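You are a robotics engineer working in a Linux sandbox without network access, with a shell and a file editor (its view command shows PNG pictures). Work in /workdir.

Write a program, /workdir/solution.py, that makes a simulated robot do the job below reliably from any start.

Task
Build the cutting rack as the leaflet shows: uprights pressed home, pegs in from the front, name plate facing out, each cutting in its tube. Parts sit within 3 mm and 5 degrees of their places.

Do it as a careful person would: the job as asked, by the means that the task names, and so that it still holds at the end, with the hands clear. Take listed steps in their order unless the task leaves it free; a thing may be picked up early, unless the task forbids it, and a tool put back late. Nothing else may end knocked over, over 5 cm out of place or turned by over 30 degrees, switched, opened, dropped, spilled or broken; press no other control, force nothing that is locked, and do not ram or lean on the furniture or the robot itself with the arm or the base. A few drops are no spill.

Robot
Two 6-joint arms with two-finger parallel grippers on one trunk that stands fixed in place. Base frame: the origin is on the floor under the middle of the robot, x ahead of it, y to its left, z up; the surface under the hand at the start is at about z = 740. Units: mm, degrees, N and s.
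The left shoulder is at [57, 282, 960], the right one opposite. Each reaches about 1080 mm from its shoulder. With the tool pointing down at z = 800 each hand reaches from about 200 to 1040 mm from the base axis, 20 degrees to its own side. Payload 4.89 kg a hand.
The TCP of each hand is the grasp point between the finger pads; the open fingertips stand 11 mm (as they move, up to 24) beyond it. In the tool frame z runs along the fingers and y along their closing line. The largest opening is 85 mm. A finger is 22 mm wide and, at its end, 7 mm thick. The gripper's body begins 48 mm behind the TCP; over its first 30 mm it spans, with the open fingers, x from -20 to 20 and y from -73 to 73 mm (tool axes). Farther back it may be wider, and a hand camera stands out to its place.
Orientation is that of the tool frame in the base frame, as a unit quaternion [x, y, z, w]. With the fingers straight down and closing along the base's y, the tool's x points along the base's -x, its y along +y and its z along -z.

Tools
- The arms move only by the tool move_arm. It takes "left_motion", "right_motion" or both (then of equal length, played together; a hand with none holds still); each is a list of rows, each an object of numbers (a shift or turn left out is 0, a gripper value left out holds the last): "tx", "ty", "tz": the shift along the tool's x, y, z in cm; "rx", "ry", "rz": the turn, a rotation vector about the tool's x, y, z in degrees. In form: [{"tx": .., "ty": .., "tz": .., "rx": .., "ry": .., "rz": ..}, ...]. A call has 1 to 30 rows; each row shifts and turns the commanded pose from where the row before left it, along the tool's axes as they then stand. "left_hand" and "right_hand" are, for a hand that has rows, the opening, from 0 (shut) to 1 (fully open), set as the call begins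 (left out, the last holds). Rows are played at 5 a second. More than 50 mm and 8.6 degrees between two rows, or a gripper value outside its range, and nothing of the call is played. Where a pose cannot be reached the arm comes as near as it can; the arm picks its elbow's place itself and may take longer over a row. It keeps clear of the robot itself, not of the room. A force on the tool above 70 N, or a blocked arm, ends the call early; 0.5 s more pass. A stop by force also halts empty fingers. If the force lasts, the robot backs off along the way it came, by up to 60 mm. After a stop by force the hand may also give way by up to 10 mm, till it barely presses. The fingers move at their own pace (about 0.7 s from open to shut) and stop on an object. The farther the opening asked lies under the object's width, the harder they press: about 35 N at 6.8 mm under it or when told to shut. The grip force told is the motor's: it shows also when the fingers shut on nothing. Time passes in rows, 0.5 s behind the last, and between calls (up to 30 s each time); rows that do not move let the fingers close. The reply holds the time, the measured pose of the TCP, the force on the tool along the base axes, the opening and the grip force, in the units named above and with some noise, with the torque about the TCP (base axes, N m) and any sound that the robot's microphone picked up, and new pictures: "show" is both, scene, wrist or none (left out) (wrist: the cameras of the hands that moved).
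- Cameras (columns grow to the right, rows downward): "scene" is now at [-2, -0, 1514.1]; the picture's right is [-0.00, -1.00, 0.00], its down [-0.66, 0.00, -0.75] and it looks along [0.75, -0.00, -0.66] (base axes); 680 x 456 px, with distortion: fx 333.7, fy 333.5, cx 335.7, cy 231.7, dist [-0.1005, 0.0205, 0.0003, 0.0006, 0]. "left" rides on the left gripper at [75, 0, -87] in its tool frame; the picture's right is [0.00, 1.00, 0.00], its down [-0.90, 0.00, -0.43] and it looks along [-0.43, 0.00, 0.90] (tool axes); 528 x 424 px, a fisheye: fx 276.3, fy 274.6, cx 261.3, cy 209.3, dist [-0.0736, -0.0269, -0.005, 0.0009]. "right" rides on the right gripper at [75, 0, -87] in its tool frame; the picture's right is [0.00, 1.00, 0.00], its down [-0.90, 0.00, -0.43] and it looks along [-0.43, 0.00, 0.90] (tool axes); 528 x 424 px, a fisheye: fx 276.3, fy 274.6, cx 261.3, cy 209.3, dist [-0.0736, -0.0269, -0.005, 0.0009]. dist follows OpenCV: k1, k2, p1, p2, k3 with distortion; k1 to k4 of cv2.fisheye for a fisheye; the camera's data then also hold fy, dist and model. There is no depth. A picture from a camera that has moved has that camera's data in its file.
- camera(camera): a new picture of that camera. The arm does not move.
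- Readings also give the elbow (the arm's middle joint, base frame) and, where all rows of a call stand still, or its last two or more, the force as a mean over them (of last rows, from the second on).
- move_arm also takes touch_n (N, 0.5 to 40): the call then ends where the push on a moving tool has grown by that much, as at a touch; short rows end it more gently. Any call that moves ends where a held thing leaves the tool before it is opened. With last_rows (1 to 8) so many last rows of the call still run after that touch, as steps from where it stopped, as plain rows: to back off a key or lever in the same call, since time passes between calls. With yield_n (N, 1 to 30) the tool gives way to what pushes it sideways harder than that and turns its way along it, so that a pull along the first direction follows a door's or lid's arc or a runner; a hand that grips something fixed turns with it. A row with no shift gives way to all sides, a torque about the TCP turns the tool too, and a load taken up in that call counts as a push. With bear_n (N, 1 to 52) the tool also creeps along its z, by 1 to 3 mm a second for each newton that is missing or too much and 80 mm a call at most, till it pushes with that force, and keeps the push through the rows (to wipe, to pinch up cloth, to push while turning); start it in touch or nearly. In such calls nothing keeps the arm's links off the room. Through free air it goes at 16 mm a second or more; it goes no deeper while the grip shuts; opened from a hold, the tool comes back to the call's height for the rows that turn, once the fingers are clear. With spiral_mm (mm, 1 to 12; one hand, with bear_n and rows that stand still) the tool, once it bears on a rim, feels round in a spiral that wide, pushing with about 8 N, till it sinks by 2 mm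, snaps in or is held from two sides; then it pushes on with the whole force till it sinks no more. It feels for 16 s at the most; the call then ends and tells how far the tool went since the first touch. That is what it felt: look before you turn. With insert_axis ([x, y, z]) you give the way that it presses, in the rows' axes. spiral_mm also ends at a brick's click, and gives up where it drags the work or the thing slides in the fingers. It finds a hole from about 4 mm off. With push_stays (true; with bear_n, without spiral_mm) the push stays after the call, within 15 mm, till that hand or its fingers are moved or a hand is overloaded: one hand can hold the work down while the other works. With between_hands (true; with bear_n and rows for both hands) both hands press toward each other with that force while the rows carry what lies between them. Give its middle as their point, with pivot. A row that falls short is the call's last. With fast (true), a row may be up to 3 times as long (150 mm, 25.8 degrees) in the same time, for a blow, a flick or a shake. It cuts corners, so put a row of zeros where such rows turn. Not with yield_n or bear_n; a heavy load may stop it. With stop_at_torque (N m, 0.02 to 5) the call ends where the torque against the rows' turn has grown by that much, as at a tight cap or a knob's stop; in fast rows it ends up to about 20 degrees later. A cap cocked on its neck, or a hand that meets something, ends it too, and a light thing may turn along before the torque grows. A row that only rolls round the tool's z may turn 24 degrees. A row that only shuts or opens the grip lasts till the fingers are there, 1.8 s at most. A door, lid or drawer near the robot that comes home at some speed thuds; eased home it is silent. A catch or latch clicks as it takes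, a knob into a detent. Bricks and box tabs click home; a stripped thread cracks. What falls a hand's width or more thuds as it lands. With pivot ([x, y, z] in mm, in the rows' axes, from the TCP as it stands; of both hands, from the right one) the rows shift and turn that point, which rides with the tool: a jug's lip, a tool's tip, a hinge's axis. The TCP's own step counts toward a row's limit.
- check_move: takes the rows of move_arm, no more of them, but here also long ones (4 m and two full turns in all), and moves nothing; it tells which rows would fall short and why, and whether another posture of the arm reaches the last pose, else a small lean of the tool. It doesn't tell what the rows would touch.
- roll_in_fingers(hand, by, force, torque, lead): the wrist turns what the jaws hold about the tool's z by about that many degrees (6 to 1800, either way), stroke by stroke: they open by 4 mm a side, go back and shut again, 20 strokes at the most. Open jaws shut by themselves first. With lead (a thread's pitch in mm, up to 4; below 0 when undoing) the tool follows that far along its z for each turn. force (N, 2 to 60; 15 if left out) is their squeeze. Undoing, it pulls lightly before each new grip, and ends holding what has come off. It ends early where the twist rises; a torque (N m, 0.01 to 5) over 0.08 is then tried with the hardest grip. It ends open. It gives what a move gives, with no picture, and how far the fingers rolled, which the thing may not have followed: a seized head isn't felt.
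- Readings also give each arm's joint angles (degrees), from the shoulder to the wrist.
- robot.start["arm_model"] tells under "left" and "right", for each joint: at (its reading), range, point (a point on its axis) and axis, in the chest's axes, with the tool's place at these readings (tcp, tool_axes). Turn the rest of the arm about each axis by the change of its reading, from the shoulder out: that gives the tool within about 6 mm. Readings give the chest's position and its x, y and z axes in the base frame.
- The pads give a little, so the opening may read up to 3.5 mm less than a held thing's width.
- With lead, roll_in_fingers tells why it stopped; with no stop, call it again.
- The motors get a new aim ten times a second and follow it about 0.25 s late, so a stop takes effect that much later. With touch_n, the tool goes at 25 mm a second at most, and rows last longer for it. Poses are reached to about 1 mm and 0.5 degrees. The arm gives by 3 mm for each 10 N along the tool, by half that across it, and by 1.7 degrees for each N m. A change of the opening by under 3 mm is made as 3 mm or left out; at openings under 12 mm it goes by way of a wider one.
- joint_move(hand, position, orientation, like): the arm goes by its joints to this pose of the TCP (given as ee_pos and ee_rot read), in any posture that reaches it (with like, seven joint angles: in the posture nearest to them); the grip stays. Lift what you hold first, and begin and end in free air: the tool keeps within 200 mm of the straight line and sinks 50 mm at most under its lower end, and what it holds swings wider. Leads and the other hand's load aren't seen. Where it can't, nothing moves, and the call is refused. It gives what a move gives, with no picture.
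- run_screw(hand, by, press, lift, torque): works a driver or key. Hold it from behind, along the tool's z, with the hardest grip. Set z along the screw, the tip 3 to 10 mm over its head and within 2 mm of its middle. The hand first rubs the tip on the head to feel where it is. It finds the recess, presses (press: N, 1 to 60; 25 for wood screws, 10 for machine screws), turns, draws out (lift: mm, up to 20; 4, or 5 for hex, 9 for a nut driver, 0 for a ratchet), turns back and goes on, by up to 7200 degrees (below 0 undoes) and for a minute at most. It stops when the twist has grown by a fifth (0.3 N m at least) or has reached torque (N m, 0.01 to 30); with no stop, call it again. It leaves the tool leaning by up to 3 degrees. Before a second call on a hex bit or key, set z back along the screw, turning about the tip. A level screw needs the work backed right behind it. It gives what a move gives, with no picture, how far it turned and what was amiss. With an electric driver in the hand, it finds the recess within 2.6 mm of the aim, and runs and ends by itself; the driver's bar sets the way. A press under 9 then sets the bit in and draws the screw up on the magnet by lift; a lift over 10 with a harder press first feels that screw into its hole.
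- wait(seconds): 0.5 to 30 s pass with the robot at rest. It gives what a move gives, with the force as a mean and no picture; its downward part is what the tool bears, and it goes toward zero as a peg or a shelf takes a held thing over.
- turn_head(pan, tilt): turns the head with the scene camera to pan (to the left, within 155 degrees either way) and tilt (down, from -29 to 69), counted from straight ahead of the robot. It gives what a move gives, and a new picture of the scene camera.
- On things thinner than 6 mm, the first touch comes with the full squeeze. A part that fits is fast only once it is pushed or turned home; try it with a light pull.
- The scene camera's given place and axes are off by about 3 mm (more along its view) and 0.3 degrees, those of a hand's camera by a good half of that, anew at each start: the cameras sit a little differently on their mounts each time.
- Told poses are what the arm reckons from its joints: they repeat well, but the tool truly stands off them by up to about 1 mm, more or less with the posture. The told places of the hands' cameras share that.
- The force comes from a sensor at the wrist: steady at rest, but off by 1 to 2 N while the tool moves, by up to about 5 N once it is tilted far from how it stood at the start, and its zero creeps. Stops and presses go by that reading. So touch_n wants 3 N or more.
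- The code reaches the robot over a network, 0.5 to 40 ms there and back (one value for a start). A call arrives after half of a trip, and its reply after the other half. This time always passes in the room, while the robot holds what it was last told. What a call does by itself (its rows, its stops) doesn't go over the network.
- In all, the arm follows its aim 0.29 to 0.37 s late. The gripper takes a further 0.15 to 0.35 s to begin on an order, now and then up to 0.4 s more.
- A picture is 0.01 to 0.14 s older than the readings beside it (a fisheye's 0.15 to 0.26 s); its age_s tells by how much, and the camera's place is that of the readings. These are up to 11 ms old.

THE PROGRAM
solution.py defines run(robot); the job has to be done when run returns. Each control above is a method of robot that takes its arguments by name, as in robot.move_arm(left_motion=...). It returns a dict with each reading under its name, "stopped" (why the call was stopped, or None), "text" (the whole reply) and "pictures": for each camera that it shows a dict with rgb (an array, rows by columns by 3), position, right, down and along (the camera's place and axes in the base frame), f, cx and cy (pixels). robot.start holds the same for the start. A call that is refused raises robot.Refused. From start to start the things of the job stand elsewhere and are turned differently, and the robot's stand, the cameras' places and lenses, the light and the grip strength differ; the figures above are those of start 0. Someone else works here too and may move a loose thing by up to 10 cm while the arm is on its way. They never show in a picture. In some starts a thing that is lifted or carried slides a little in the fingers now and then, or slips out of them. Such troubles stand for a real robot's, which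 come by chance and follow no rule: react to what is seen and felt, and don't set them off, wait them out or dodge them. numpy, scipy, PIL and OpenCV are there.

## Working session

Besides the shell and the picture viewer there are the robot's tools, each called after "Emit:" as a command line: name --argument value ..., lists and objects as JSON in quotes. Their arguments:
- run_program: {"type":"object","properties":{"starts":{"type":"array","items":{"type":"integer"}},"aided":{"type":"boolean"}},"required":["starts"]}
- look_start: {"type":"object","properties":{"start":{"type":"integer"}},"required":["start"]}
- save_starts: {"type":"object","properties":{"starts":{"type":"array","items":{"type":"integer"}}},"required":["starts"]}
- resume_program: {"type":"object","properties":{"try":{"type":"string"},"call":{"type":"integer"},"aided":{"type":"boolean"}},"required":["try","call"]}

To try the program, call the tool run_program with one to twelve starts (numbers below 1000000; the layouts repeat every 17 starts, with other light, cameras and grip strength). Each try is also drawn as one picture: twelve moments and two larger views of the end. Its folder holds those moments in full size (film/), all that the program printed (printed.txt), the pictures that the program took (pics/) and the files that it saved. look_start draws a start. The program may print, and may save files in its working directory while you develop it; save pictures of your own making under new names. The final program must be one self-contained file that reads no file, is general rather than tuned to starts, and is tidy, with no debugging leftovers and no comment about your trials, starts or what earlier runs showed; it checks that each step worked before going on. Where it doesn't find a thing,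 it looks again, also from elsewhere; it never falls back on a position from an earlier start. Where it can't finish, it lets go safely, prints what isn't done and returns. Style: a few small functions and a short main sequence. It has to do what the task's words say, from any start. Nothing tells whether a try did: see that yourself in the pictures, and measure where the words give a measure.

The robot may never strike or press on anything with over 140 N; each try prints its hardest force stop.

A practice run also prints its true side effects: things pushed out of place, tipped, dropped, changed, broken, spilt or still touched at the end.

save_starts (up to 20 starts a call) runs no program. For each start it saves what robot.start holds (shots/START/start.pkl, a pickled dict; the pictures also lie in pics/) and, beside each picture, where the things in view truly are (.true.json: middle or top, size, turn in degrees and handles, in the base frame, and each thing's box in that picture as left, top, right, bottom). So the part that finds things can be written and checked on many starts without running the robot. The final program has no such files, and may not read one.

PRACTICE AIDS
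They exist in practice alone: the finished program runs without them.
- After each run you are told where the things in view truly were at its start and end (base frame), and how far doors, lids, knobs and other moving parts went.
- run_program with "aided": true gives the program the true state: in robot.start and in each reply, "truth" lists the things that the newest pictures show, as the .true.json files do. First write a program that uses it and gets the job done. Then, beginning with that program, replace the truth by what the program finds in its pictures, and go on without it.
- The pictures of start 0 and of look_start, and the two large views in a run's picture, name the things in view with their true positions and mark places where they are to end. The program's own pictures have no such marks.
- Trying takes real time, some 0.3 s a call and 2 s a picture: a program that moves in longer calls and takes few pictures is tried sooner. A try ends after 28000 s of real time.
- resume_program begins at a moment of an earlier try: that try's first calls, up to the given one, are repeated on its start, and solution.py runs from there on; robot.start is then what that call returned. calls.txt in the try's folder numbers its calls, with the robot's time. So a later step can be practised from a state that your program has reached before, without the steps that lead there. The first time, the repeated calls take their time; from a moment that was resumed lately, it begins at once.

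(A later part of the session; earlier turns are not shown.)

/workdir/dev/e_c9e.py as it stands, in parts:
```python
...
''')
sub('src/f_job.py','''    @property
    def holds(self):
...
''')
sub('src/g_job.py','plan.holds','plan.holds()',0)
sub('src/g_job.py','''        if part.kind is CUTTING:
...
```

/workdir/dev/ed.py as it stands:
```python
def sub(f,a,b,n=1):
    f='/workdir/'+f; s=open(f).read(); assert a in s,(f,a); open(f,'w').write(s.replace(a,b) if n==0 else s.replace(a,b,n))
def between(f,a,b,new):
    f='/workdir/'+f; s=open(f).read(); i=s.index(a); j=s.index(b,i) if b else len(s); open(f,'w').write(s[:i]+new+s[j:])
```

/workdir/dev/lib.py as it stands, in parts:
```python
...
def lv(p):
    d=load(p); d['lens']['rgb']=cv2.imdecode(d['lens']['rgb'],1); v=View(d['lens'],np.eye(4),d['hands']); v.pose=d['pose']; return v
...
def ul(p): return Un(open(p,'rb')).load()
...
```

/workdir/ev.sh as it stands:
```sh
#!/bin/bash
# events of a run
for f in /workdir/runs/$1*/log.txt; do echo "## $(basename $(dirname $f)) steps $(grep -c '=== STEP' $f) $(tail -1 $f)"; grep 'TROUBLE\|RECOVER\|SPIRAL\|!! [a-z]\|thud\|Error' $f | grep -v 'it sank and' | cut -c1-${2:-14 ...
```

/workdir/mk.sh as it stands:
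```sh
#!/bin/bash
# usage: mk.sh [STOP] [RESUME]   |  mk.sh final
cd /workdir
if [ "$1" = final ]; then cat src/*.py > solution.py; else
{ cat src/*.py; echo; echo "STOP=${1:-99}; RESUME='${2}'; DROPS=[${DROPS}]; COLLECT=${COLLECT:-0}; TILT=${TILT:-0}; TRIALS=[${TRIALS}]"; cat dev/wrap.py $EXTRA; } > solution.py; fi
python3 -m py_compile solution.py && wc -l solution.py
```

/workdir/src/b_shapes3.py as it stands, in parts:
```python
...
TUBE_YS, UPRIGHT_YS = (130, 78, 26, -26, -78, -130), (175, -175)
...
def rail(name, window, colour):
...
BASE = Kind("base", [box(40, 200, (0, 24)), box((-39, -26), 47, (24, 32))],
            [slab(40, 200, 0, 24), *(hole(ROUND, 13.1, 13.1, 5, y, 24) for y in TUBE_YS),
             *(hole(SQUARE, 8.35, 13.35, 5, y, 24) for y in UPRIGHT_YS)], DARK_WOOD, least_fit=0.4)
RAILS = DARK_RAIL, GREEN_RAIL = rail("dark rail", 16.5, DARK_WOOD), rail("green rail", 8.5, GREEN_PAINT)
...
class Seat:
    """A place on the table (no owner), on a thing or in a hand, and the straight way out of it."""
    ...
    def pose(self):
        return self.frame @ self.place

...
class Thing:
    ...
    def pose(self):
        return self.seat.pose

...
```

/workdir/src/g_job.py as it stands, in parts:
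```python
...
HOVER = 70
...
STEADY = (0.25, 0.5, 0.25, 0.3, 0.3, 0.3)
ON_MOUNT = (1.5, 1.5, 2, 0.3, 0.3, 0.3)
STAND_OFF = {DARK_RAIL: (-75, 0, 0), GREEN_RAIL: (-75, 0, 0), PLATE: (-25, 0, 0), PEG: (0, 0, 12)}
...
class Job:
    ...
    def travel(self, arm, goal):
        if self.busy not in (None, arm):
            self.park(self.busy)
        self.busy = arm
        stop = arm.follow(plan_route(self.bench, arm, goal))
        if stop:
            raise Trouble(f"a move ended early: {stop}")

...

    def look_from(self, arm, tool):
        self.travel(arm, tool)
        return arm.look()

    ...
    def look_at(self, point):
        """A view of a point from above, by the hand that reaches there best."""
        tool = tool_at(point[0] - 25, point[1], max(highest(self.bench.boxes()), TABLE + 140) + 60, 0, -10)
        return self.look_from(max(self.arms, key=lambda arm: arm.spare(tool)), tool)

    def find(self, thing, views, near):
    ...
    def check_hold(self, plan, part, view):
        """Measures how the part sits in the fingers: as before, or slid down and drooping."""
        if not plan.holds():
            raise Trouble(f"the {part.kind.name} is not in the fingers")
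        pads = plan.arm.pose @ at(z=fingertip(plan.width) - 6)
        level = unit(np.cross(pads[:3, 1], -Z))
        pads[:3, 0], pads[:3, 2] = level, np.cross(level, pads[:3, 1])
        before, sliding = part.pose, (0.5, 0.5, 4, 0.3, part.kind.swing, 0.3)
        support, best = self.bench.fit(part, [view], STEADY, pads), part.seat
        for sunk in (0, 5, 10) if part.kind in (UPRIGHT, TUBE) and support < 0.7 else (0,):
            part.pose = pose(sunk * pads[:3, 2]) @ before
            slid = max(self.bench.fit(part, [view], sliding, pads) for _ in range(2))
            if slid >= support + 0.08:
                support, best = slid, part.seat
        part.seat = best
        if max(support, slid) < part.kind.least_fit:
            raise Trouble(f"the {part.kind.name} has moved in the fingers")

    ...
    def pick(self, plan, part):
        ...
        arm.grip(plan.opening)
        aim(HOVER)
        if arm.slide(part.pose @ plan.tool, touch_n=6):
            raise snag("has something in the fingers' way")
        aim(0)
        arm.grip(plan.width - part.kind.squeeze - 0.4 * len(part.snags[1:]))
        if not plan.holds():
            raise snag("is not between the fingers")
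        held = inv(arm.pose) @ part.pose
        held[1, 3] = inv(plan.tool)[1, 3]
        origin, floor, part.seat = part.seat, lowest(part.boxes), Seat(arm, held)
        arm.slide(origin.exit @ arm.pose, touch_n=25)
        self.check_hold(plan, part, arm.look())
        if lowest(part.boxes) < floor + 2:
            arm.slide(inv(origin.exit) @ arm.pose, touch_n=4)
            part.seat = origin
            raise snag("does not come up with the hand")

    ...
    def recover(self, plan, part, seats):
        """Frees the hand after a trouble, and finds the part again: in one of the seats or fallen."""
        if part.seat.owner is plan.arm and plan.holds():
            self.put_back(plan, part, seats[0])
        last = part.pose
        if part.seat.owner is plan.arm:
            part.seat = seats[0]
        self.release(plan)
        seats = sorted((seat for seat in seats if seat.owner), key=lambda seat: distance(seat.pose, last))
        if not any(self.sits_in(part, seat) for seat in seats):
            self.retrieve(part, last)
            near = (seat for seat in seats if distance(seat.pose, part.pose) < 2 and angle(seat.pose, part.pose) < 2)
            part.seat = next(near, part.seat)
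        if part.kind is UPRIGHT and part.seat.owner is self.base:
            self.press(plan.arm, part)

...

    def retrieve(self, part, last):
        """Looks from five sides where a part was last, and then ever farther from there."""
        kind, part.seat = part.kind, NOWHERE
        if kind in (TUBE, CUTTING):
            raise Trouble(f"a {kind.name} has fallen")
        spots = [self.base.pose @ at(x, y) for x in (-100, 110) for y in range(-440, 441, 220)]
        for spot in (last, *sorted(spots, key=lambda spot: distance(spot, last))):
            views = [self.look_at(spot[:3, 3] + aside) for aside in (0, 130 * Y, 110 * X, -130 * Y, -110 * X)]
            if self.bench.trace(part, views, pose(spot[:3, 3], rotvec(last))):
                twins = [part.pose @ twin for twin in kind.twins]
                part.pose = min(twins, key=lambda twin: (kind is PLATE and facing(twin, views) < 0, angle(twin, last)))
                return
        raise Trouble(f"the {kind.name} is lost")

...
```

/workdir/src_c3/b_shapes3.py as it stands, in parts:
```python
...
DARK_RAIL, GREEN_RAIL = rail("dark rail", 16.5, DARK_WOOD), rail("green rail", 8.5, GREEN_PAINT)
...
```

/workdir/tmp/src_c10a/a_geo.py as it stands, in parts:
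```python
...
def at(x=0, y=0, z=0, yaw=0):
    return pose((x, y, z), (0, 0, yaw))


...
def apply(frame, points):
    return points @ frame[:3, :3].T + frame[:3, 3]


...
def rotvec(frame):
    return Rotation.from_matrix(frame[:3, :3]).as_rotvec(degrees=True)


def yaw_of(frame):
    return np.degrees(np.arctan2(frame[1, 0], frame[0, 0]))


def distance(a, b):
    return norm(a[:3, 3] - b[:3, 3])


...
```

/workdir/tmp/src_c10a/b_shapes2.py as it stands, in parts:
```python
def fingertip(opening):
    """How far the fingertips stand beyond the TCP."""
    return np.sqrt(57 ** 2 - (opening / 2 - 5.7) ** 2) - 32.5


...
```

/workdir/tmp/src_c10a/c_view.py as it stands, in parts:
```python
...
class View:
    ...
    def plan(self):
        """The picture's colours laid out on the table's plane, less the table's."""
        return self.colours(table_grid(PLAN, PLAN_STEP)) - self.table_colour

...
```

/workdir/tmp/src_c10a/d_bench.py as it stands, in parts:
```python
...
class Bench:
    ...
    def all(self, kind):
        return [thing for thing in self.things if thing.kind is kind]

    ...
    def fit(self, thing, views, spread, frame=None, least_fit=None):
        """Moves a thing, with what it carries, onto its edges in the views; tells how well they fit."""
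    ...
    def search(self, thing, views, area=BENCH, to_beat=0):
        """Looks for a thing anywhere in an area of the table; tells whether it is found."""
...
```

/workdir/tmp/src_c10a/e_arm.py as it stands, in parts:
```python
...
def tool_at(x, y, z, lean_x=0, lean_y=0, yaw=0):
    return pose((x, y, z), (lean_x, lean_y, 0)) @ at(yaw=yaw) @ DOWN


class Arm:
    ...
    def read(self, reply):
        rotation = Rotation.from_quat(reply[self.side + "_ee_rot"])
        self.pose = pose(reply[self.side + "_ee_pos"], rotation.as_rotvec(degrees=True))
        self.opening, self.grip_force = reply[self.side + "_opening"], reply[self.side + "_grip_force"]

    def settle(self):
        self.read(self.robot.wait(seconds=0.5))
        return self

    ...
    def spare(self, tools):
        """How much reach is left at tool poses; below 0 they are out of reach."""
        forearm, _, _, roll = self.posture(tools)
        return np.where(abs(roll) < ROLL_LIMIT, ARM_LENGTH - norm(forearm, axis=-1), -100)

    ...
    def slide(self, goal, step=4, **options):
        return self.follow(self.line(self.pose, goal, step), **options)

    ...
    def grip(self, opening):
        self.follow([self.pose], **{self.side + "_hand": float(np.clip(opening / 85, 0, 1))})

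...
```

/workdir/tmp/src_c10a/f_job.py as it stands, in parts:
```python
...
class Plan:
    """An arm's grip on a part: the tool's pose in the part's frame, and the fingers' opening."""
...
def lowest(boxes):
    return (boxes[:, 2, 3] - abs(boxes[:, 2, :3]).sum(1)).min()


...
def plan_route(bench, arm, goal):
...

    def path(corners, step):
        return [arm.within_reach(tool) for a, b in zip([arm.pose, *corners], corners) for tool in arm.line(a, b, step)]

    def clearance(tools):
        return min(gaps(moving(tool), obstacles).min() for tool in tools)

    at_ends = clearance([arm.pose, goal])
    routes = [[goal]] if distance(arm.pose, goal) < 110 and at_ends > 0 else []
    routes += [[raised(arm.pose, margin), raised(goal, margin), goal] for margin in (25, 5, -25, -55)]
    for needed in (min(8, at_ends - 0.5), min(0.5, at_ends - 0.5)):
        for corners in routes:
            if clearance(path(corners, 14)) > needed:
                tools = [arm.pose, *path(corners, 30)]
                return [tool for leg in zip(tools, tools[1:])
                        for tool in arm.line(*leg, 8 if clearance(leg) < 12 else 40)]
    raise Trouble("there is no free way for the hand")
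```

View /workdir/tmp/a.png

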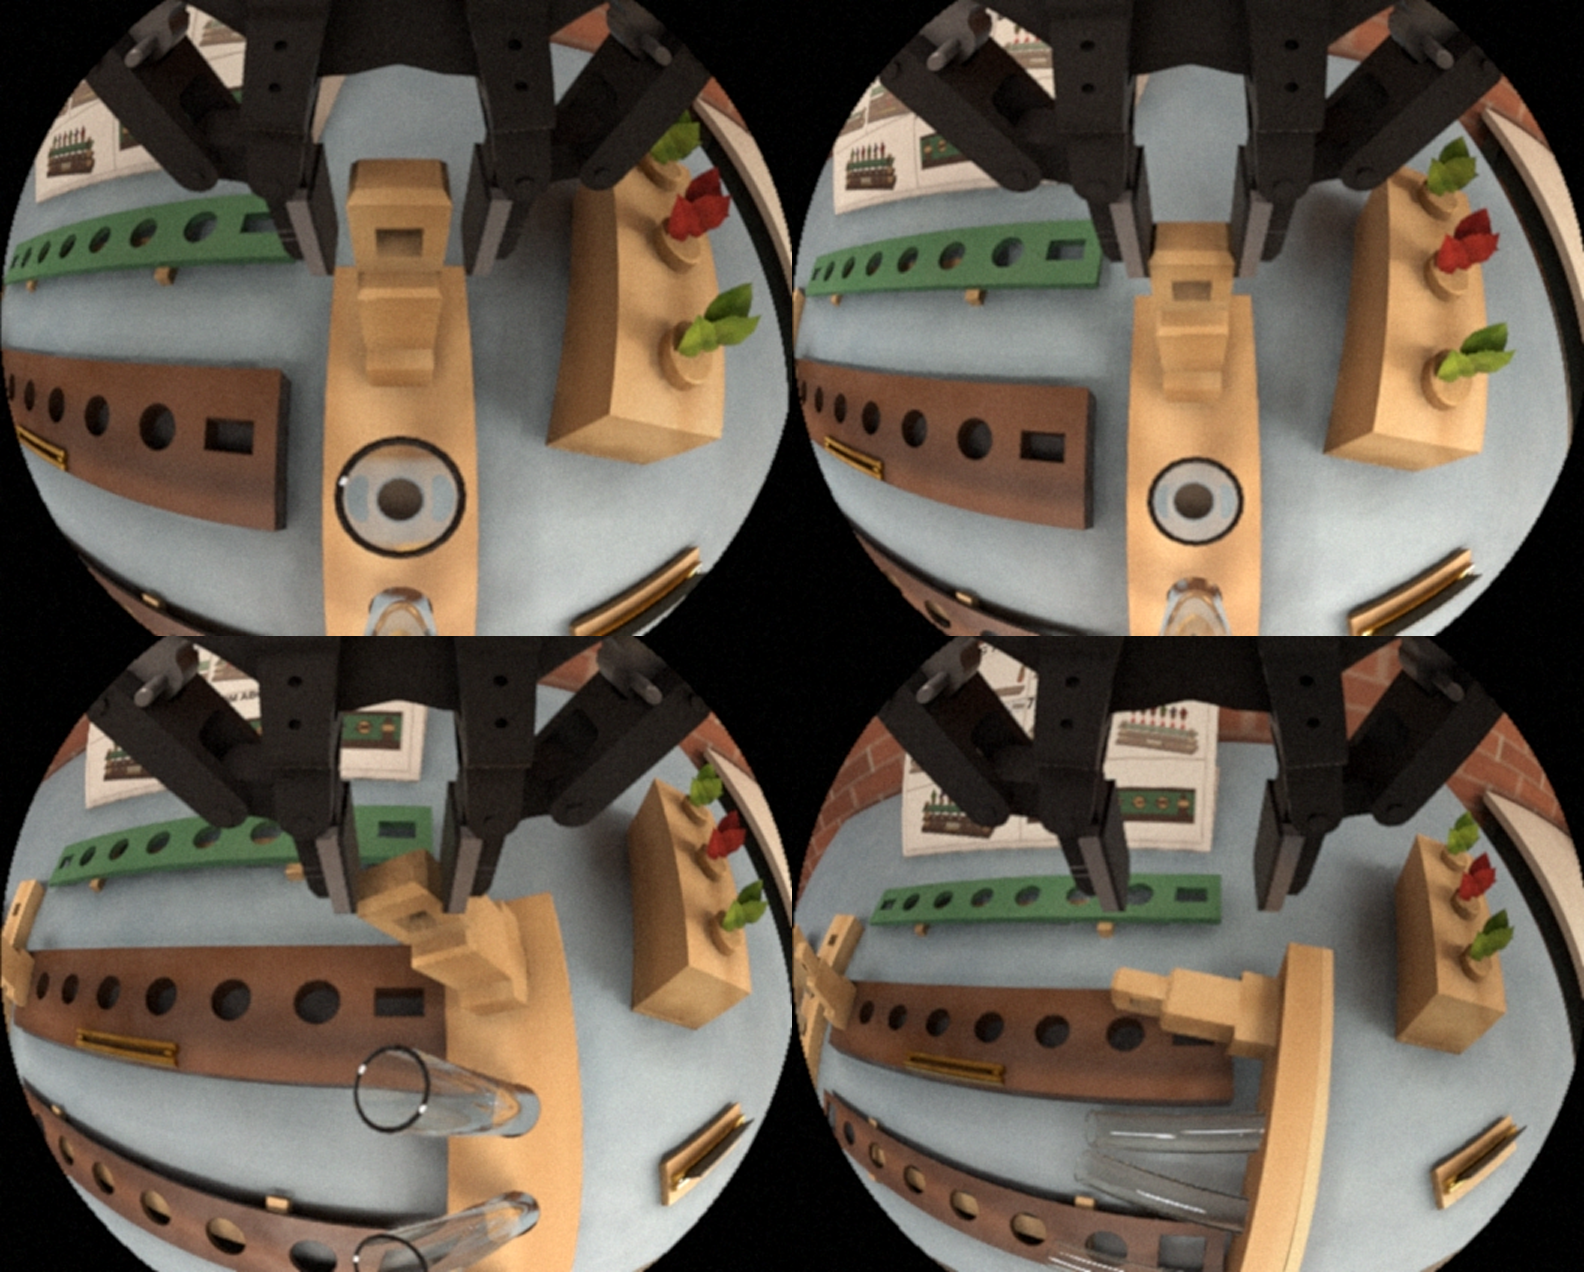

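View /workdir/tmp/b.png

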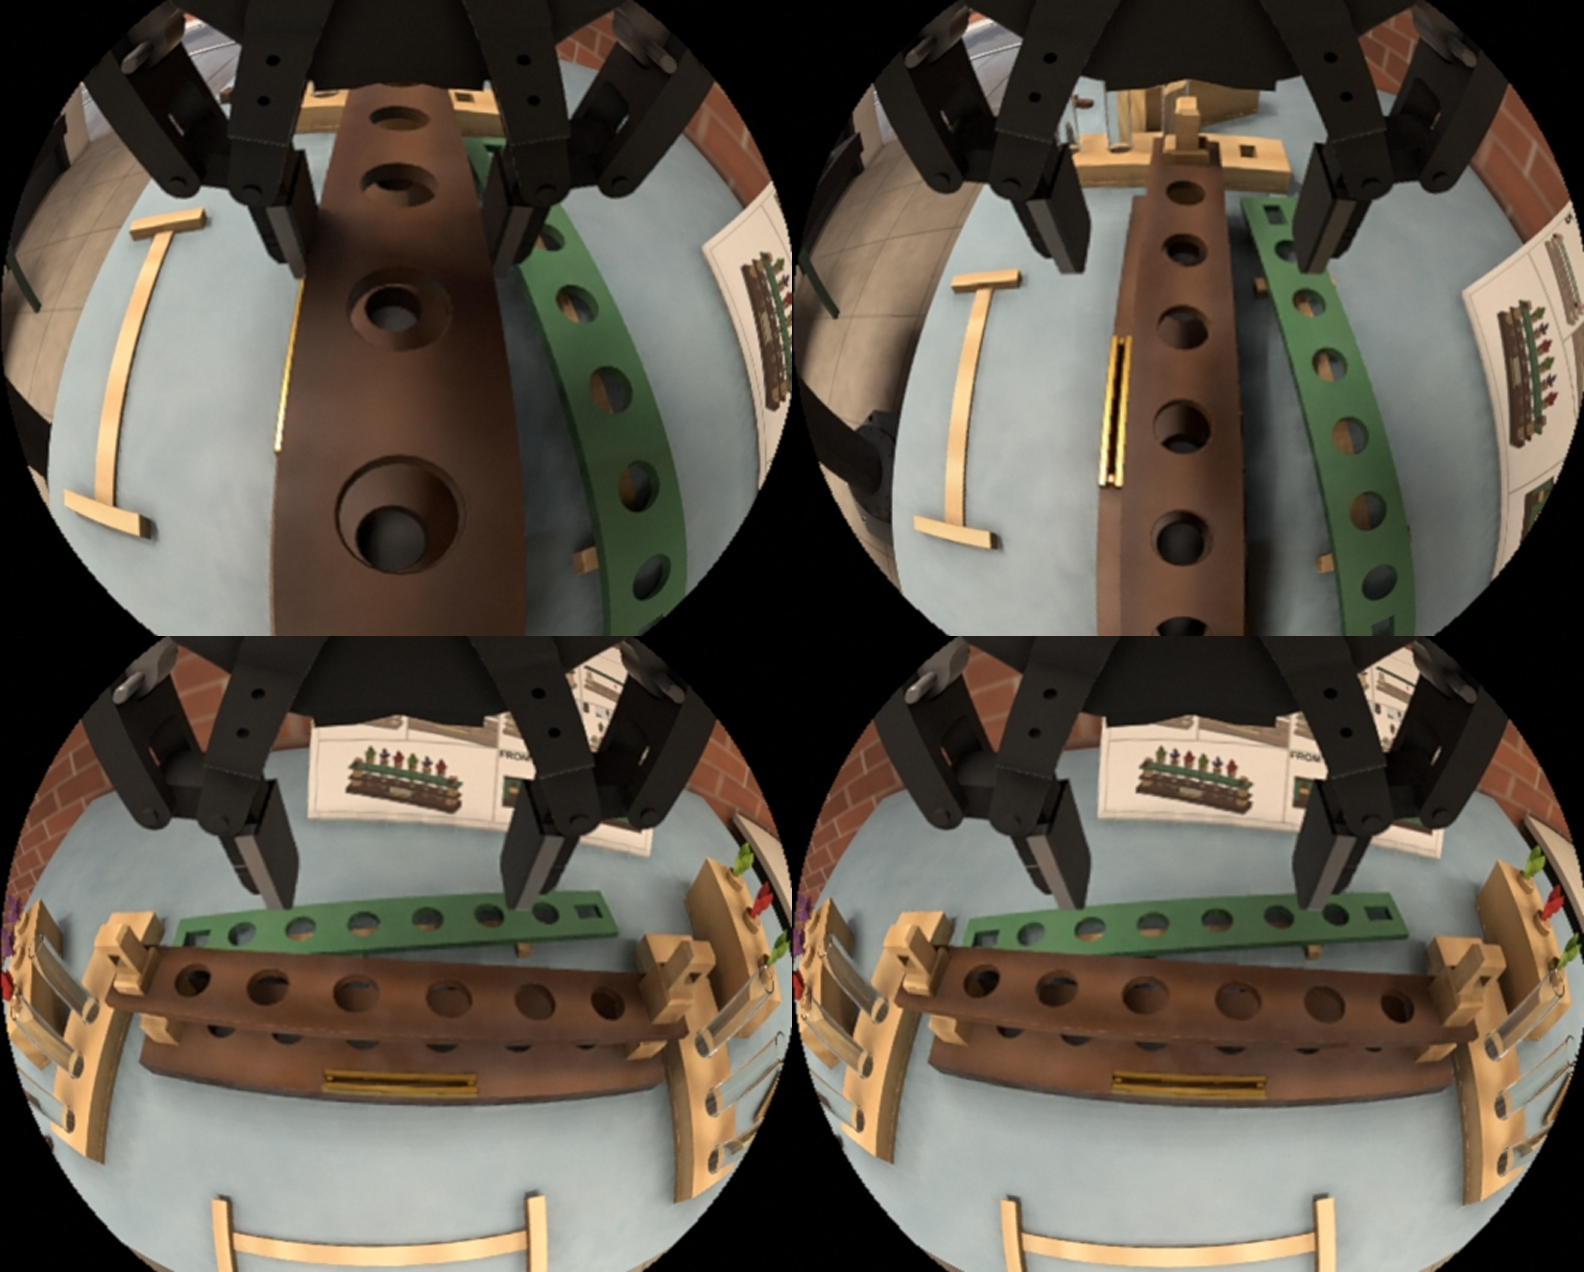

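```bash
cd /workdir/dev && export OMP_NUM_THREADS=1 OPENBLAS_NUM_THREADS=1 && cat > t42.py <<'E'
from lib import *
import re
# release heights of rails
for f in sorted(glob.glob('/workdir/runs/045*/log.txt')+glob.glob('/workdir/runs/055*/log.txt')):
    d=os.path.dirname(f); L=open(f).read().split('\n'); out=[]
    for i,l in enumerate(L):
        if ' grip ' in l and 'rail HELD' in L[i-1] and 'yield' in L[i-4]:
            m=re.search(r'fit(\d+)',L[i-1]); b,t,*_=ul(f'{d}/f{m[1]}.pkl'); base=b.all(BASE)[0]
            z=740+(48.7 if t.kind is DARK_RAIL else 94); h=[(t.pose@at(y=y))[2,3]-z for y in UPRIGHT_YS]
            out.append(f"{t.kind.name[:1]} {h[0]:.0f} {h[1]:.0f} gy {inv(t.seat.place)[1,3]:.0f} F {L[i-4].split('F ')[1].split(' T')[0]}")
    print(d[14:],out)
d='/workdir/runs/055_start229'
for i in (98,100,103):
    b,t,ids,*_=ul(f'{d}/f{i}.pkl'); v=lv(f'{d}/v{ids[0]}.pkl'); p=t.pose
    if i==98: b.all(BASE)[0].pose=at(866.4,-14.9,740,-2.3); p=t.pose
    for z in (8,16,24,32):
        t.pose=p@at(z=z); s=b.fit(t,[v],(.5,.5,5,2,2,.2),t.pose); s=b.fit(t,[v],(.5,.5,2,1,1,.2),t.pose)
        print(i,z,round(s,2),(inv(p)@t.pose)[:3,3],rotvec(inv(p)@t.pose))
d='/workdir/runs/055_start216'
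b,t,ids,sp,fr=ul(f'{d}/f29.pkl'); v=lv(f'{d}/v{ids[0]}.pkl'); p=t.pose
for z in range(0,31,5):
    t.pose=at(z=-z)@p; s=[b.fit(t,[v],(.5,.5,4,.3,1,.3),fr) for _ in range(2)]; print(z,np.round(s,2),(t.pose-p)[:3,3])
E
python3 t42.py
```

```text
045_start204 ['d 2 1 gy -1 F [-1.1, 0.2, 3.3]', 'g 3 1 gy 54 F [-2.2, 1.7, 0.1]']
045_start205 ['d 35 40 gy -1 F [-0.4, -2.4, 1.5]', 'g 0 2 gy -82 F [0.1, -0.7, 0.5]']
045_start206 ['d 19 28 gy 1 F [0.0, -3.1, 1.6]', 'g 20 25 gy -131 F [2.3, 2.4, -0.4]']
045_start207 ['d 1 3 gy -0 F [-0.5, 2.7, 0.0]', 'g 1 0 gy -53 F [-0.7, 1.1, 2.1]']
045_start208 ['d 1 1 gy -1 F [0.1, 0.3, 3.3]', 'g 2 1 gy -0 F [-0.1, 0.3, 0.3]']
045_start209 ['d 2 -0 gy -0 F [-1.3, 0.3, 5.2]', 'g 1 0 gy 1 F [0.9, -0.1, 0.9]']
045_start210 ['d 3 1 gy -1 F [-6.0, 0.6, 3.0]', 'g 2 2 gy 54 F [0.9, 0.4, 0.8]']
045_start211 ['d 0 1 gy 1 F [-0.8, -3.2, 3.3]', 'g 1 2 gy -1 F [-0.3, -3.0, 1.1]']
045_start212 ['d 1 4 gy -2 F [1.0, 7.2, 2.6]', 'g 0 2 gy -56 F [-1.3, -5.4, 0.8]']
055_start213 ['d 8 3 gy 0 F [0.5, -1.0, -0.4]', 'g 0 0 gy -54 F [1.0, -1.9, 3.4]']
055_start214 ['d 33 30 gy 0 F [-1.4, -3.6, 1.6]', 'g 19 13 gy 57 F [2.4, 0.0, 0.4]']
055_start215 ['d 38 33 gy 0 F [0.7, -1.5, 0.3]', 'g 14 7 gy -131 F [2.6, 2.8, 1.5]']
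055_start216 ['d 1 0 gy -1 F [1.2, 1.5, 1.1]', 'g 3 12 gy 53 F [2.6, -1.4, 0.8]']
055_start217 ['d 2 -0 gy 0 F [0.3, 0.6, 4.6]', 'g 2 1 gy -54 F [0.0, -0.3, 0.2]']
055_start218 ['d 2 1 gy -1 F [-0.5, -1.6, 2.2]', 'g 1 1 gy -1 F [-1.6, -1.9, 7.5]']
055_start219 ['d 1 1 gy -1 F [-2.0, 0.4, 5.0]', 'g 1 1 gy -1 F [-1.6, -0.6, 1.7]']
055_start220 ['d 1 1 gy -0 F [0.0, 0.3, 2.0]', 'g 0 0 gy 0 F [-0.7, -3.8, 4.2]']
055_start225 ['d 1 1 gy -1 F [-1.3, 0.5, -0.4]', 'g 0 1 gy 0 F [0.7, 1.2, 0.5]']
055_start229 ['d 41 35 gy -0 F [-0.9, 2.6, 1.2]']
98 8 0.85 [-0.47  0.28 17.46] [ 2.62  0.74 -0.03]
98 16 0.85 [-0.47  0.28 17.47] [ 2.61  0.8  -0.03]
98 24 0.85 [-0.48  0.27 17.5 ] [ 2.6   0.82 -0.03]
98 32 0.85 [-0.48  0.25 17.52] [ 2.59  0.85 -0.03]
100 8 0.92 [-0.58 -0.08 17.24] [2.79 3.58 0.11]
100 16 0.92 [-0.59 -0.09 17.25] [2.79 3.56 0.11]
100 24 0.92 [-0.6  -0.09 17.26] [2.79 3.58 0.11]
100 32 0.92 [-0.6  -0.09 17.27] [2.79 3.55 0.11]
103 8 0.91 [-0.61  0.26 17.27] [2.83 3.83 0.08]
103 16 0.91 [-0.62  0.26 17.29] [2.83 3.82 0.08]
103 24 0.91 [-0.64  0.26 17.31] [2.84 3.83 0.08]
103 32 0.91 [-0.65  0.27 17.33] [2.83 3.81 0.08]
0 [0.62 0.55] [ 0.75 -0.09  3.23]
5 [0.57 0.56] [ 0.45 -0.12 -6.2 ]
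10 [0.54 0.55] [ 0.5  -0.11 -6.46]
15 [0.5  0.55] [ 0.68 -0.05 -6.68]
20 [0.88 0.88] [ -0.52  -0.17 -26.82]
25 [0.88 0.89] [ -0.5   -0.18 -26.91]
30 [0.89 0.88] [ -0.48  -0.18 -27.01]
```

```bash
cd /workdir && grep -B22 -A22 "tube has moved" runs/055_start220/log.txt | cut -c1-140 | head -60; cat > dev/t43.py <<'E'
import glob,re,collections,numpy as np,sys
D=collections.defaultdict(list)
for f in sorted(sum((glob.glob(f'/workdir/runs/{r}*/log.txt') for r in sys.argv[1:]),[])):
    best={}
    for l in open(f):
        m=re.search(r'fit(\d+) v(\d+) ([a-z ]+?)( HELD)? sup ([\d.]+)',l)
        if m: k=(m[2],m[3]+(m[4] or '')); best[k]=max(best.get(k,(0,0)),(float(m[5]),int(m[1])))
    for (v,k),(s,i) in best.items(): D[k].append((s,f[23:-8],i))
for k,a in sorted(D.items()): print(k,len(a),np.percentile([x[0] for x in a],(5,50)).round(2),' '.join(f'{s}@{r}:{i}' for s,r,i in sorted(x for x in a if x[1] not in ('216','229'))[:7]))
E
python3 dev/t43.py 045 055
```

```text
[397|549]   fit252 v397 name plate HELD sup 0.94 d -0.0 0.1 0.0 / 0.01 0.02 -0.02
[397|549]   fit253 v397 base sup 0.77 d 0.2 0.4 0.0 / 0.00 0.00 0.02  at 758.4 -40.9 -3.98
[398|550]   r grip 85.0 -> 85.3 0.1 F [0.7, 0.0, 0.8] 
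[401|554]   fit254 v401 base sup 0.83 d -0.2 -0.6 0.0 / 0.00 0.00 0.05  at 758.1 -41.5 -3.93
[401|554]   fit255 v401 name plate sup 0.95 d -0.1 -0.0 0.1 / -0.04 0.02 0.05
[401|554] === STEP 7 tube (resume call 401) real 624
[401|554] PICK tube  [740.1 215.8 748. ] left cost 2.0 w 25 o 39 at [ -0.    0.  122.1] z [0.0, -0.0, -1.0] yaw -60 spare 192
[404|565]   l grip 39.0 -> 38.9 0.0 F [-0.1, 0.1, -0.1] 
[406|566]   fit256 v406 tube holder sup 0.98 d 0.2 -0.1 0.0 / 0.00 0.00 0.05  at 730.2 215.8 -0.19
[406|566]   fit257 v406 tube sup 0.92 d -0.0 0.0 -0.0 / 0.04 -0.01 0.00
[408|571]   l move touch_n=6 err [-1.1 -0.   0.1] -0.22yaw F [0.3, 0.3, 0.6] T0.00 38.9 
[410|572]   fit258 v410 tube holder sup 1.00 d -0.1 0.0 0.0 / 0.00 0.00 0.02  at 730.2 215.8 -0.17
[410|572]   fit259 v410 tube sup 1.00 d -0.0 0.0 -0.0 / 0.01 -0.01 0.00
[412|575]   l grip 17.0 -> 24.8 38.6 F [-0.3, 0.0, 0.6] 
[413|577]   l move touch_n=25 err [-0.3  0.   0.3] 0.00yaw F [0.2, 0.0, -1.4] T-0.01 24.8 
[415|578]   fit260 v415 tube HELD sup 0.43 d 0.0 -0.0 0.0 / -0.00 0.00 -0.00
[415|578]   fit261 v415 tube HELD sup 0.43 d 0.0 0.0 0.0 / -0.00 0.00 -0.00
[415|578]   fit262 v415 tube HELD sup 0.43 d 0.0 0.0 0.0 / -0.00 0.00 -0.00
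[415|578]   fit263 v415 tube HELD sup 0.41 d 0.0 0.0 0.0 / -0.00 0.00 -0.00
[415|578]   fit264 v415 tube HELD sup 0.41 d 0.0 0.0 0.0 / -0.00 0.00 -0.00
[415|578]   fit265 v415 tube HELD sup 0.41 d -0.0 0.0 0.0 / -0.00 0.00 -0.00
[415|578]   fit266 v415 tube HELD sup 0.41 d -0.0 0.0 0.0 / -0.00 0.00 -0.00
[415|578] TROUBLE in check_hold : the tube has moved in the fingers
[415|578] RECOVER tube
[415|578] PLACE tube [740.2 215.8 748. ]
[418|580]   fit267 v418 tube HELD sup 0.52 d -0.0 0.0 0.0 / 0.00 0.00 -0.00
[418|580]   fit268 v418 tube HELD sup 0.80 d -0.0 0.6 -0.4 / 0.05 0.00 0.00
[418|580]   fit269 v418 tube HELD sup 0.89 d -0.1 0.4 -0.0 / 0.05 0.01 0.00
[418|580]   fit270 v418 tube HELD sup 0.70 d -0.1 0.5 -5.3 / 0.03 0.00 0.00
[418|580]   fit271 v418 tube HELD sup 0.89 d -0.1 0.5 -0.1 / 0.05 0.01 0.00
[418|580]   fit272 v418 tube HELD sup 0.68 d -0.2 0.5 -10.1 / 0.01 0.00 -0.00
[418|580]   fit273 v418 tube HELD sup 0.91 d -0.0 0.5 -0.2 / 0.06 0.01 -0.00
[418|580]   fit274 v418 tube holder sup 1.00 d -0.0 -0.5 0.0 / 0.00 0.00 0.04  at 730.1 215.3 -0.14
[419|581]   l move touch_n=12 err [ 1.   0.2 -0.5] -0.04yaw F [0.2, -0.2, -0.4] T-0.01 24.8 
[420|582]   l move touch_n=12 err [-0.1  0.2  0.2] -0.04yaw F [-0.1, -0.3, -0.6] T-0.01 24.8 
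[421|583]   l move touch_n=12 err [-0.   0.3  0. ] -0.04yaw F [-0.1, -0.2, -0.5] T-0.02 24.8 
[422|587]   l move touch_n=12 err [-0.3 -1.1  1.3] 0.00yaw F [0.0, 0.0, 2.5] T0.00 24.8 
[424|588]   fit275 v424 tube HELD sup 0.92 d 0.1 0.3 0.1 / 0.03 -0.04 0.00
[424|588]   fit276 v424 tube HELD sup 0.92 d -0.0 0.3 0.5 / 0.04 0.01 0.00
[424|588]   fit277 v424 tube HELD sup 0.96 d 0.0 0.1 -0.1 / 0.01 0.00 -0.00
[424|588]   fit278 v424 tube holder sup 1.00 d 0.2 0.3 0.0 / 0.00 0.00 -0.08  at 730.3 215.6 -0.22
[425|589]   l grip 39.0 -> 38.9 0.2 F [0.0, 0.2, 0.4] 
[428|592]   fit279 v428 tube holder sup 0.90 d -0.3 0.3 0.0 / 0.00 0.00 0.05  at 730.0 215.9 -0.17
[428|592]   fit280 v428 tube sup 0.90 d -0.1 -0.1 0.0 / 0.45 -0.30 -0.00
[429|593]   l grip 39.0 -> 38.9 0.1 F [0.1, 0.2, -0.6] 
base 1296 [0.58 0.76] 0.33@208:3 0.33@210:2 0.33@212:3 0.35@212:1 0.37@212:2 0.38@206:6 0.38@208:1
cutting 366 [0.37 0.65] 0.19@204:403 0.19@206:413 0.22@208:482 0.26@204:484 0.26@207:421 0.26@218:462 0.28@204:408
cutting HELD 329 [0.65 0.79] 0.44@208:464 0.54@211:490 0.58@211:496 0.59@212:408 0.6@207:428 0.61@208:468 0.61@208:476
cutting block 222 [0.73 0.83] 0.61@206:359 0.64@212:383 0.67@206:397 0.69@211:465 0.69@213:365 0.7@207:384 0.7@210:424
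dark rail 61 [0.27 0.92] 0.71@218:131 0.79@205:105 0.82@211:125 0.84@207:44 0.84@213:128 0.84@218:43 0.86@210:131
dark rail HELD 484 [0.85 0.93] 0.71@211:49 0.79@208:50 0.8@204:50 0.81@205:62 0.81@218:49 0.82@210:57 0.82@211:56
green rail 285 [0.7  0.87] 0.5@218:268 0.55@210:252 0.56@211:254 0.56@212:261 0.59@213:262 0.62@212:356 0.66@205:249
green rail HELD 265 [0.9  0.96] 0.84@204:162 0.85@204:141 0.86@204:159 0.87@204:173 0.88@204:144 0.88@204:156 0.89@210:163
name plate 59 [0.6  0.88] 0.38@214:221 0.4@206:216 0.42@214:224 0.62@211:242 0.65@207:240 0.65@208:249 0.65@219:231
name plate HELD 55 [0.81 0.96] 0.76@211:235 0.8@219:234 0.82@214:229 0.86@208:254 0.88@214:232 0.88@217:250 0.9@212:242
peg 143 [0.64 0.86] 0.09@208:211 0.12@213:184 0.15@217:184 0.2@213:181 0.24@217:187 0.53@218:217 0.56@207:238
peg HELD 171 [0.77 0.9 ] 0.71@211:199 0.72@210:218 0.73@204:199 0.73@207:200 0.73@215:211 0.73@218:235 0.75@212:197
plate stand 37 [0.67 0.82] 0.64@215:216 0.66@208:248 0.67@219:230 0.7@214:212 0.71@217:243 0.72@204:238 0.72@207:239
tube 535 [0.35 0.98] 0.0@208:480 0.0@210:474 0.09@219:396 0.1@209:411 0.11@207:438 0.13@211:498 0.15@219:415
tube HELD 337 [0.9  0.98] 0.43@220:262 0.74@211:316 0.76@211:322 0.78@211:336 0.87@211:261 0.88@204:335 0.89@206:282
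tube holder 297 [0.85 0.97] 0.81@217:27 0.82@210:10 0.82@211:8 0.82@212:328 0.82@218:8 0.83@204:10 0.83@207:8
upright 237 [0.63 0.82] 0.45@218:200 0.54@211:191 0.58@208:202 0.59@210:211 0.6@206:187 0.61@207:204 0.61@218:24
upright HELD 119 [0.77 0.91] 0.74@213:13 0.77@206:31 0.77@211:13 0.81@207:14 0.82@218:13 0.83@204:14 0.83@205:14
```

```bash
cd /workdir/dev && export OMP_NUM_THREADS=1 OPENBLAS_NUM_THREADS=1 && python3 - <<'E'
from ed import *
sub('src/g_job.py',"for sunk in (0, 5, 10) if part.kind","for sunk in range(0, 31, 5) if part.kind")
sub('src/g_job.py',"""        if lowest(part.boxes) < floor + 2:
""","""        if lowest(part.boxes) < floor + 2 or distance(part.seat.place, held) > 10:
""")
sub('src/f_job.py',"if distance(arm.pose, goal) < 110 and at_ends > 0","if distance(arm.pose, goal) < (40 if load else 110) and at_ends > 0")
sub('src/g_job.py',"""            self.retrieve(part, last)
            near =""","""            if not (part.kind in RAILS and seats and self.unwedge(part, seats[0])):
                self.retrieve(part, last)
            near =""")
sub('src/g_job.py',"""    def retrieve(self, part, last):""","""    def unwedge(self, rail, seat):
        \"\"\"Frees a rail that hangs askew on the uprights by pressing on its higher end; tells whether it is on them.\"\"\"
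        for push in (12, 18, 24, 30, None):
            view, fits = self.look_at(seat.pose[:3, 3]), []
            for height in range(0, 81, 10):
                rail.seat = Seat(None, seat.pose @ at(z=height))
                fits += [(self.bench.fit(rail, [view], HANGING, rail.pose), rail.pose) for _ in range(2)]
            support, rail.pose = max(fits, key=itemgetter(0))
            if support < 0.7 or distance(rail.pose, seat.pose) < 2 or not push:
                return support >= 0.7
            low, high = sorted((apply(rail.pose, 8 * Z + y * Y) for y in (-100, 100)), key=itemgetter(2))
            tool = tool_at(*high + fingertip(0) * Z, yaw=yaw_of(seat.pose))
            arm = self.handiest(tool)
            self.travel(arm, at(z=HOVER) @ tool)
            arm.grip(0)
            arm.slide(at(z=5) @ tool, touch_n=6)
            arm.slide(at(z=low[2] - high[2] - 5) @ tool, 1, touch_n=push)
            arm.slide(at(z=HOVER) @ tool, 8)

    def retrieve(self, part, last):""")
sub('src/g_job.py',"""        return self.look_from(max(self.arms, key=lambda arm: arm.spare(tool)), tool)
""","""        return self.look_from(self.handiest(tool), tool)
""")
sub('src/g_job.py',"""    def look_from(self, arm, tool):""","""    def handiest(self, tool):
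        return max(self.arms, key=lambda arm: arm.spare(tool))

    def look_from(self, arm, tool):""")
sub('src/g_job.py',"ON_MOUNT =","HANGING = (0.5, 0.5, 4, 1.5, 2, 0.2)\nON_MOUNT =")
E
cat > exp8.py <<'E'

def _b(j):
    for a in j.arms: a.robot=j.robot; a.settle()
    arm=j.busy=j.arms[1]; rail=j.bench.all(DARK_RAIL)[0]; origin=rail.seat
    rail.seat=goal=Seat(j.base, at(5, 0, 48.7), (0, 0, 90))
    j.recover(Plan(0,arm,None,52,66),rail,[origin,goal]); print(rail.seat is goal)
Job.build=_b
E
cd .. && sed -n 183,187p runs/055_start229/calls.txt | cut -c1-100; EXTRA=dev/exp8.py ./mk.sh 99 /workdir/runs/055_start229/ck2.pkl
cd dev; cat > t44.py <<'E'
from lib import *
d='/workdir/runs/055_start220'
b,t,ids,sp,fr=ul(f'{d}/f260.pkl'); v=lv(f'{d}/v{ids[0]}.pkl'); p=t.pose
for sp in (STEADY,(.5,.5,.5,.3,.3,.3),(1,1,1,.3,.2,.3),(1,1,4,.3,.2,.3)):
    t.pose=p; s=[b.fit(t,[v],sp,fr,least_fit=0) for _ in range(2)]; print(sp,np.round(s,2),(inv(fr)@t.pose@inv(p)@fr)[:3,3])
E
python3 t44.py; K=4 W=200 python3 sf.py 055_start220 260 267
```

```text
183 271.5 s move_arm
184 272.5 s wait
185 272.5 s camera
186 275.9 s move_arm
187 276.9 s wait
1552 solution.py
(0.25, 0.5, 0.25, 0.3, 0.3, 0.3) [0.43 0.39] [-0.02  0.1  -0.01]
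(0.5, 0.5, 0.5, 0.3, 0.3, 0.3) [0.48 0.73] [-0.22  0.64 -0.18]
(1, 1, 1, 0.3, 0.2, 0.3) [0.93 0.94] [-0.31  1.33 -0.23]
(1, 1, 4, 0.3, 0.2, 0.3) [0.93 0.92] [-0.23  1.33 -0.35]
260 tube 44 0.43
267 tube 44 0.52
```

Emit:
resume_program --try "055_start229" --call 185

```text
start 229: the program ran to its end; ended at 326 s after 21 calls; force stops 0; side effects: none; picture: runs/056_start229/film.png
truly, at the start (base frame, mm): rack base middle [866.0, -14.0, 756.0], turned -92.0 degrees; locking peg middle [698.0, 347.0, 749.0], turned -110.0 degrees; locking peg middle [732.0, 451.0, 749.0], turned -112.0 degrees; dark rail middle [715.0, 2.0, 756.0], turned -87.0 degrees; green rail middle [972.0, -8.0, 756.0], turned -85.0 degrees; rooting tube middle [760.0, 267.0, 808.0], turned -93.0 degrees; pothos cutting middle [879.0, -354.0, 812.0], turned -101.0 degrees; rooting tube middle [815.0, 264.0, 808.0], turned -93.0 degrees; inch plant cutting middle [941.0, 431.0, 812.0], turned -55.0 degrees; rooting tube middle [870.0, 261.0, 808.0], turned -93.0 degrees; coleus cutting middle [842.0, 363.0, 812.0], turned -55.0 degrees; rooting tube middle [730.0, -265.0, 808.0], turned -90.0 degrees; pothos cutting middle [997.0, -377.0, 812.0], turned -101.0 degrees; rooting tube middle [785.0, -265.0, 808.0], turned -90.0 degrees; inch plant cutting middle [892.0, 397.0, 812.0], turned -55.0 degrees; rooting tube middle [840.0, -265.0, 808.0], turned -90.0 degrees
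truly, at the end (base frame, mm): rack base middle [866.0, -14.0, 756.0], turned -92.0 degrees; locking peg middle [698.0, 347.0, 749.0], turned -110.0 degrees; locking peg middle [732.0, 451.0, 749.0], turned -112.0 degrees; dark rail middle [870.0, -14.0, 793.0], turned -92.0 degrees; green rail middle [972.0, -8.0, 756.0], turned -85.0 degrees; rooting tube middle [760.0, 267.0, 808.0], turned -93.0 degrees; pothos cutting middle [879.0, -354.0, 812.0], turned -101.0 degrees; rooting tube middle [815.0, 264.0, 808.0], turned -93.0 degrees; inch plant cutting middle [941.0, 431.0, 812.0], turned -55.0 degrees; rooting tube middle [870.0, 261.0, 808.0], turned -93.0 degrees; coleus cutting middle [842.0, 363.0, 812.0], turned -55.0 degrees; rooting tube middle [730.0, -265.0, 808.0], turned -90.0 degrees; pothos cutting middle [997.0, -377.0, 812.0], turned -101.0 degrees; rooting tube middle [785.0, -265.0, 808.0], turned -90.0 degrees; inch plant cutting middle [892.0, 397.0, 812.0], turned -55.0 degrees; rooting tube middle [840.0, -265.0, 808.0], turned -90.0 degrees
True
The rack is built.
```

View /workdir/tmp/a.png

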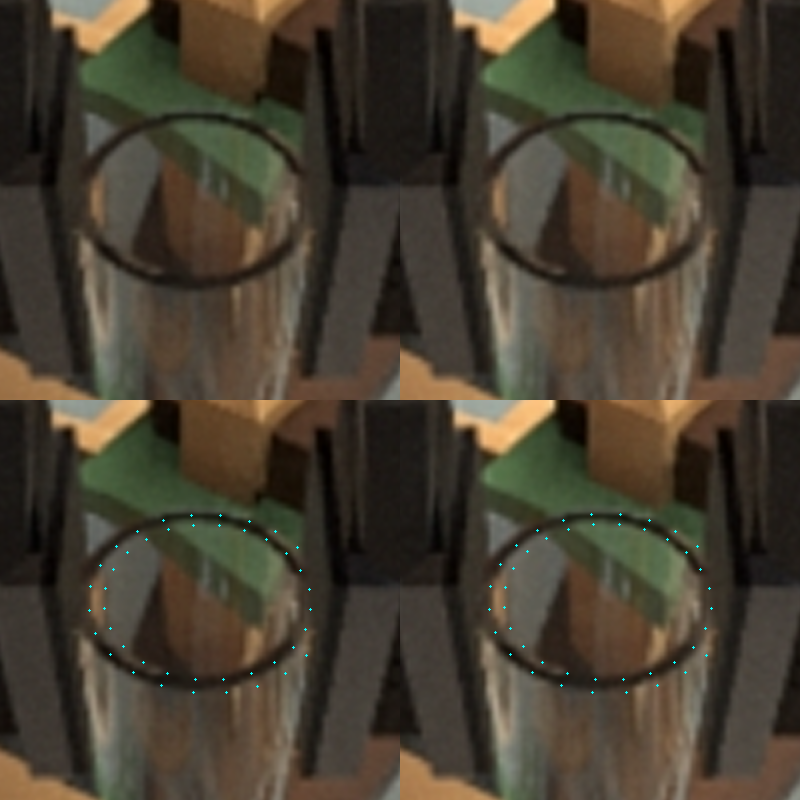

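```bash
cd /workdir/dev && grep -v "dark rail sup" ../runs/056_start229/log.txt | cut -c1-150; grep "dark rail sup" ../runs/056_start229/log.txt | awk '{printf "%s ", $7}'; python3 - <<'E'
from ed import *
sub('src/g_job.py',"""        held = inv(arm.pose) @ part.pose
        held[1, 3] = inv(plan.tool)[1, 3]
""","""        miss = inv(arm.pose) @ part.pose @ plan.tool
        held = pose(miss[:3, 3] * (X + Z), rotvec(miss) * Y) @ inv(plan.tool)   # the pads centre and square it
""")
sub('src/g_job.py',"(0.5, 0.5, 4, 0.3, part.kind.swing, 0.3)","(0.5, 0.8, 4, 0.3, part.kind.swing, 0.3)")
E
cd ..; ./ev.sh 055 150 | grep -v "^\[.*RECOVER " | head -60
```

```text
[116|275] RECOVER dark rail
[117|275]   r grip 66.0 -> 66.6 0.1 F [-0.9, 0.3, 0.3] 
[121|282]   fit0 v121 base sup 0.66 d -0.2 0.4 0.0 / 0.00 0.00 -0.03  at 866.5 -14.5 -2.33
[121|282]   fit1 v121 base sup 0.61 d 0.1 0.0 0.0 / 0.00 0.00 0.01  at 866.6 -14.5 -2.32
[127|297]   l grip 0.0 -> 0.0 29.6 F [-0.3, 0.4, -0.2] 
[128|301]   l move touch_n=6 err [-0.  -0.4 -0.7] -0.20yaw F [0.2, 0.2, 0.3] T0.01 0.0 
[129|305]   l move touch_n=12 err [-0.2 -0.1 -0.5] 0.37yaw F [0.0, 0.4, -0.4] T0.00 0.0 
[134|320] RECOVERED base 871.5 -14.7 788.7 / 0.00 0.00 -2.32
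[135|326] END real 38
0.27 0.91 0.92 0.91 0.92 0.90 0.92 0.89 0.92 0.30 0.30 0.29 0.29 0.29 0.29 0.25 0.25 0.28 0.28 0.94 0.94 0.94 0.94 0.94 0.94 0.31 0.31 0.33 0.33 0.31 0.31 0.36 0.36 0.33 0.33 0.29 0.29 ## 055_start213 steps 19 [770|1189] END real 1259
[294|399] TROUBLE in pick : the peg is not where it was
[314|423] RECOVERED None 628.4 394.6 740.0 / 0.00 -0.00 0.62
## 055_start214 steps 19 [778|1269] END real 1303
[360|561]   !! stopped in row 6 (right hand): the held thing left the tool; the commanded pose is now the measured one | []
[360|561] TROUBLE in travel : a move ended early: stopped in row 6 (right hand): the held thing left the tool; the commanded pose is now the measured 
[385|599] RECOVERED None 711.5 -431.6 756.6 / -6.01 -0.24 5.42
[717|1166] TROUBLE in pick : the cutting is not between the fingers
[722|1173] RECOVERED cutting block 1030.8 382.0 815.0 / -0.03 -0.00 10.81
## 055_start215 steps 19 [729|1144] END real 1176
## 055_start216 steps 11 [651|1068] END real 1163
[97|176]   !! stopped in row 3 (right hand): the held thing left the tool; the commanded pose is now the measured one | []
[104|184] TROUBLE in check_hold : the upright is not in the fingers
[180|294] RECOVERED None 825.3 -187.6 774.9 / -82.83 7.03 -8.92
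[198|359] TROUBLE in check_hold : the upright has moved in the fingers
[202|370] TROUBLE in check_hold : the upright has moved in the fingers
[239|441] RECOVERED None 825.0 -207.8 759.1 / 18.48 92.99 142.21
[281|552] TROUBLE in pick : the dark rail is not where it was
[303|591] RECOVERED None 667.6 49.3 752.0 / 0.00 0.00 -13.69
[638|1041] TROUBLE in pick : the tube is not where it was
[650|1062] TROUBLE in recover : a tube has fallen
## 055_start217 steps 19 [784|1253] END real 1296
[293|414] TROUBLE in pick : the peg is not where it was
[313|438] RECOVERED None 774.9 399.8 740.0 / 0.00 -0.00 -9.53
## 055_start218 steps 19 [743|1120] END real 1187
[459|656] SPIRAL [] 
[675|1007] TROUBLE in pick : the cutting is not between the fingers
[680|1014] RECOVERED cutting block 821.2 -310.4 815.0 / -0.02 -0.02 -2.61
## 055_start219 steps 19 [695|1081] END real 1169
## 055_start220 steps 19 [783|1181] END real 1206
[415|578] TROUBLE in check_hold : the tube has moved in the fingers
[433|599] RECOVERED tube holder 740.1 215.2 748.0 / 0.37 -0.24 -0.22
## 055_start225 steps 19 [723|1095] END real 1151
## 055_start229 steps 3 [369|596] END real 678
[188|277] TROUBLE in place : the dark rail is not seen in its place
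[368|588] TROUBLE in recover : the dark rail is lost
```

```bash
cd /workdir && ./mk.sh
```

```text
1545 solution.py
```

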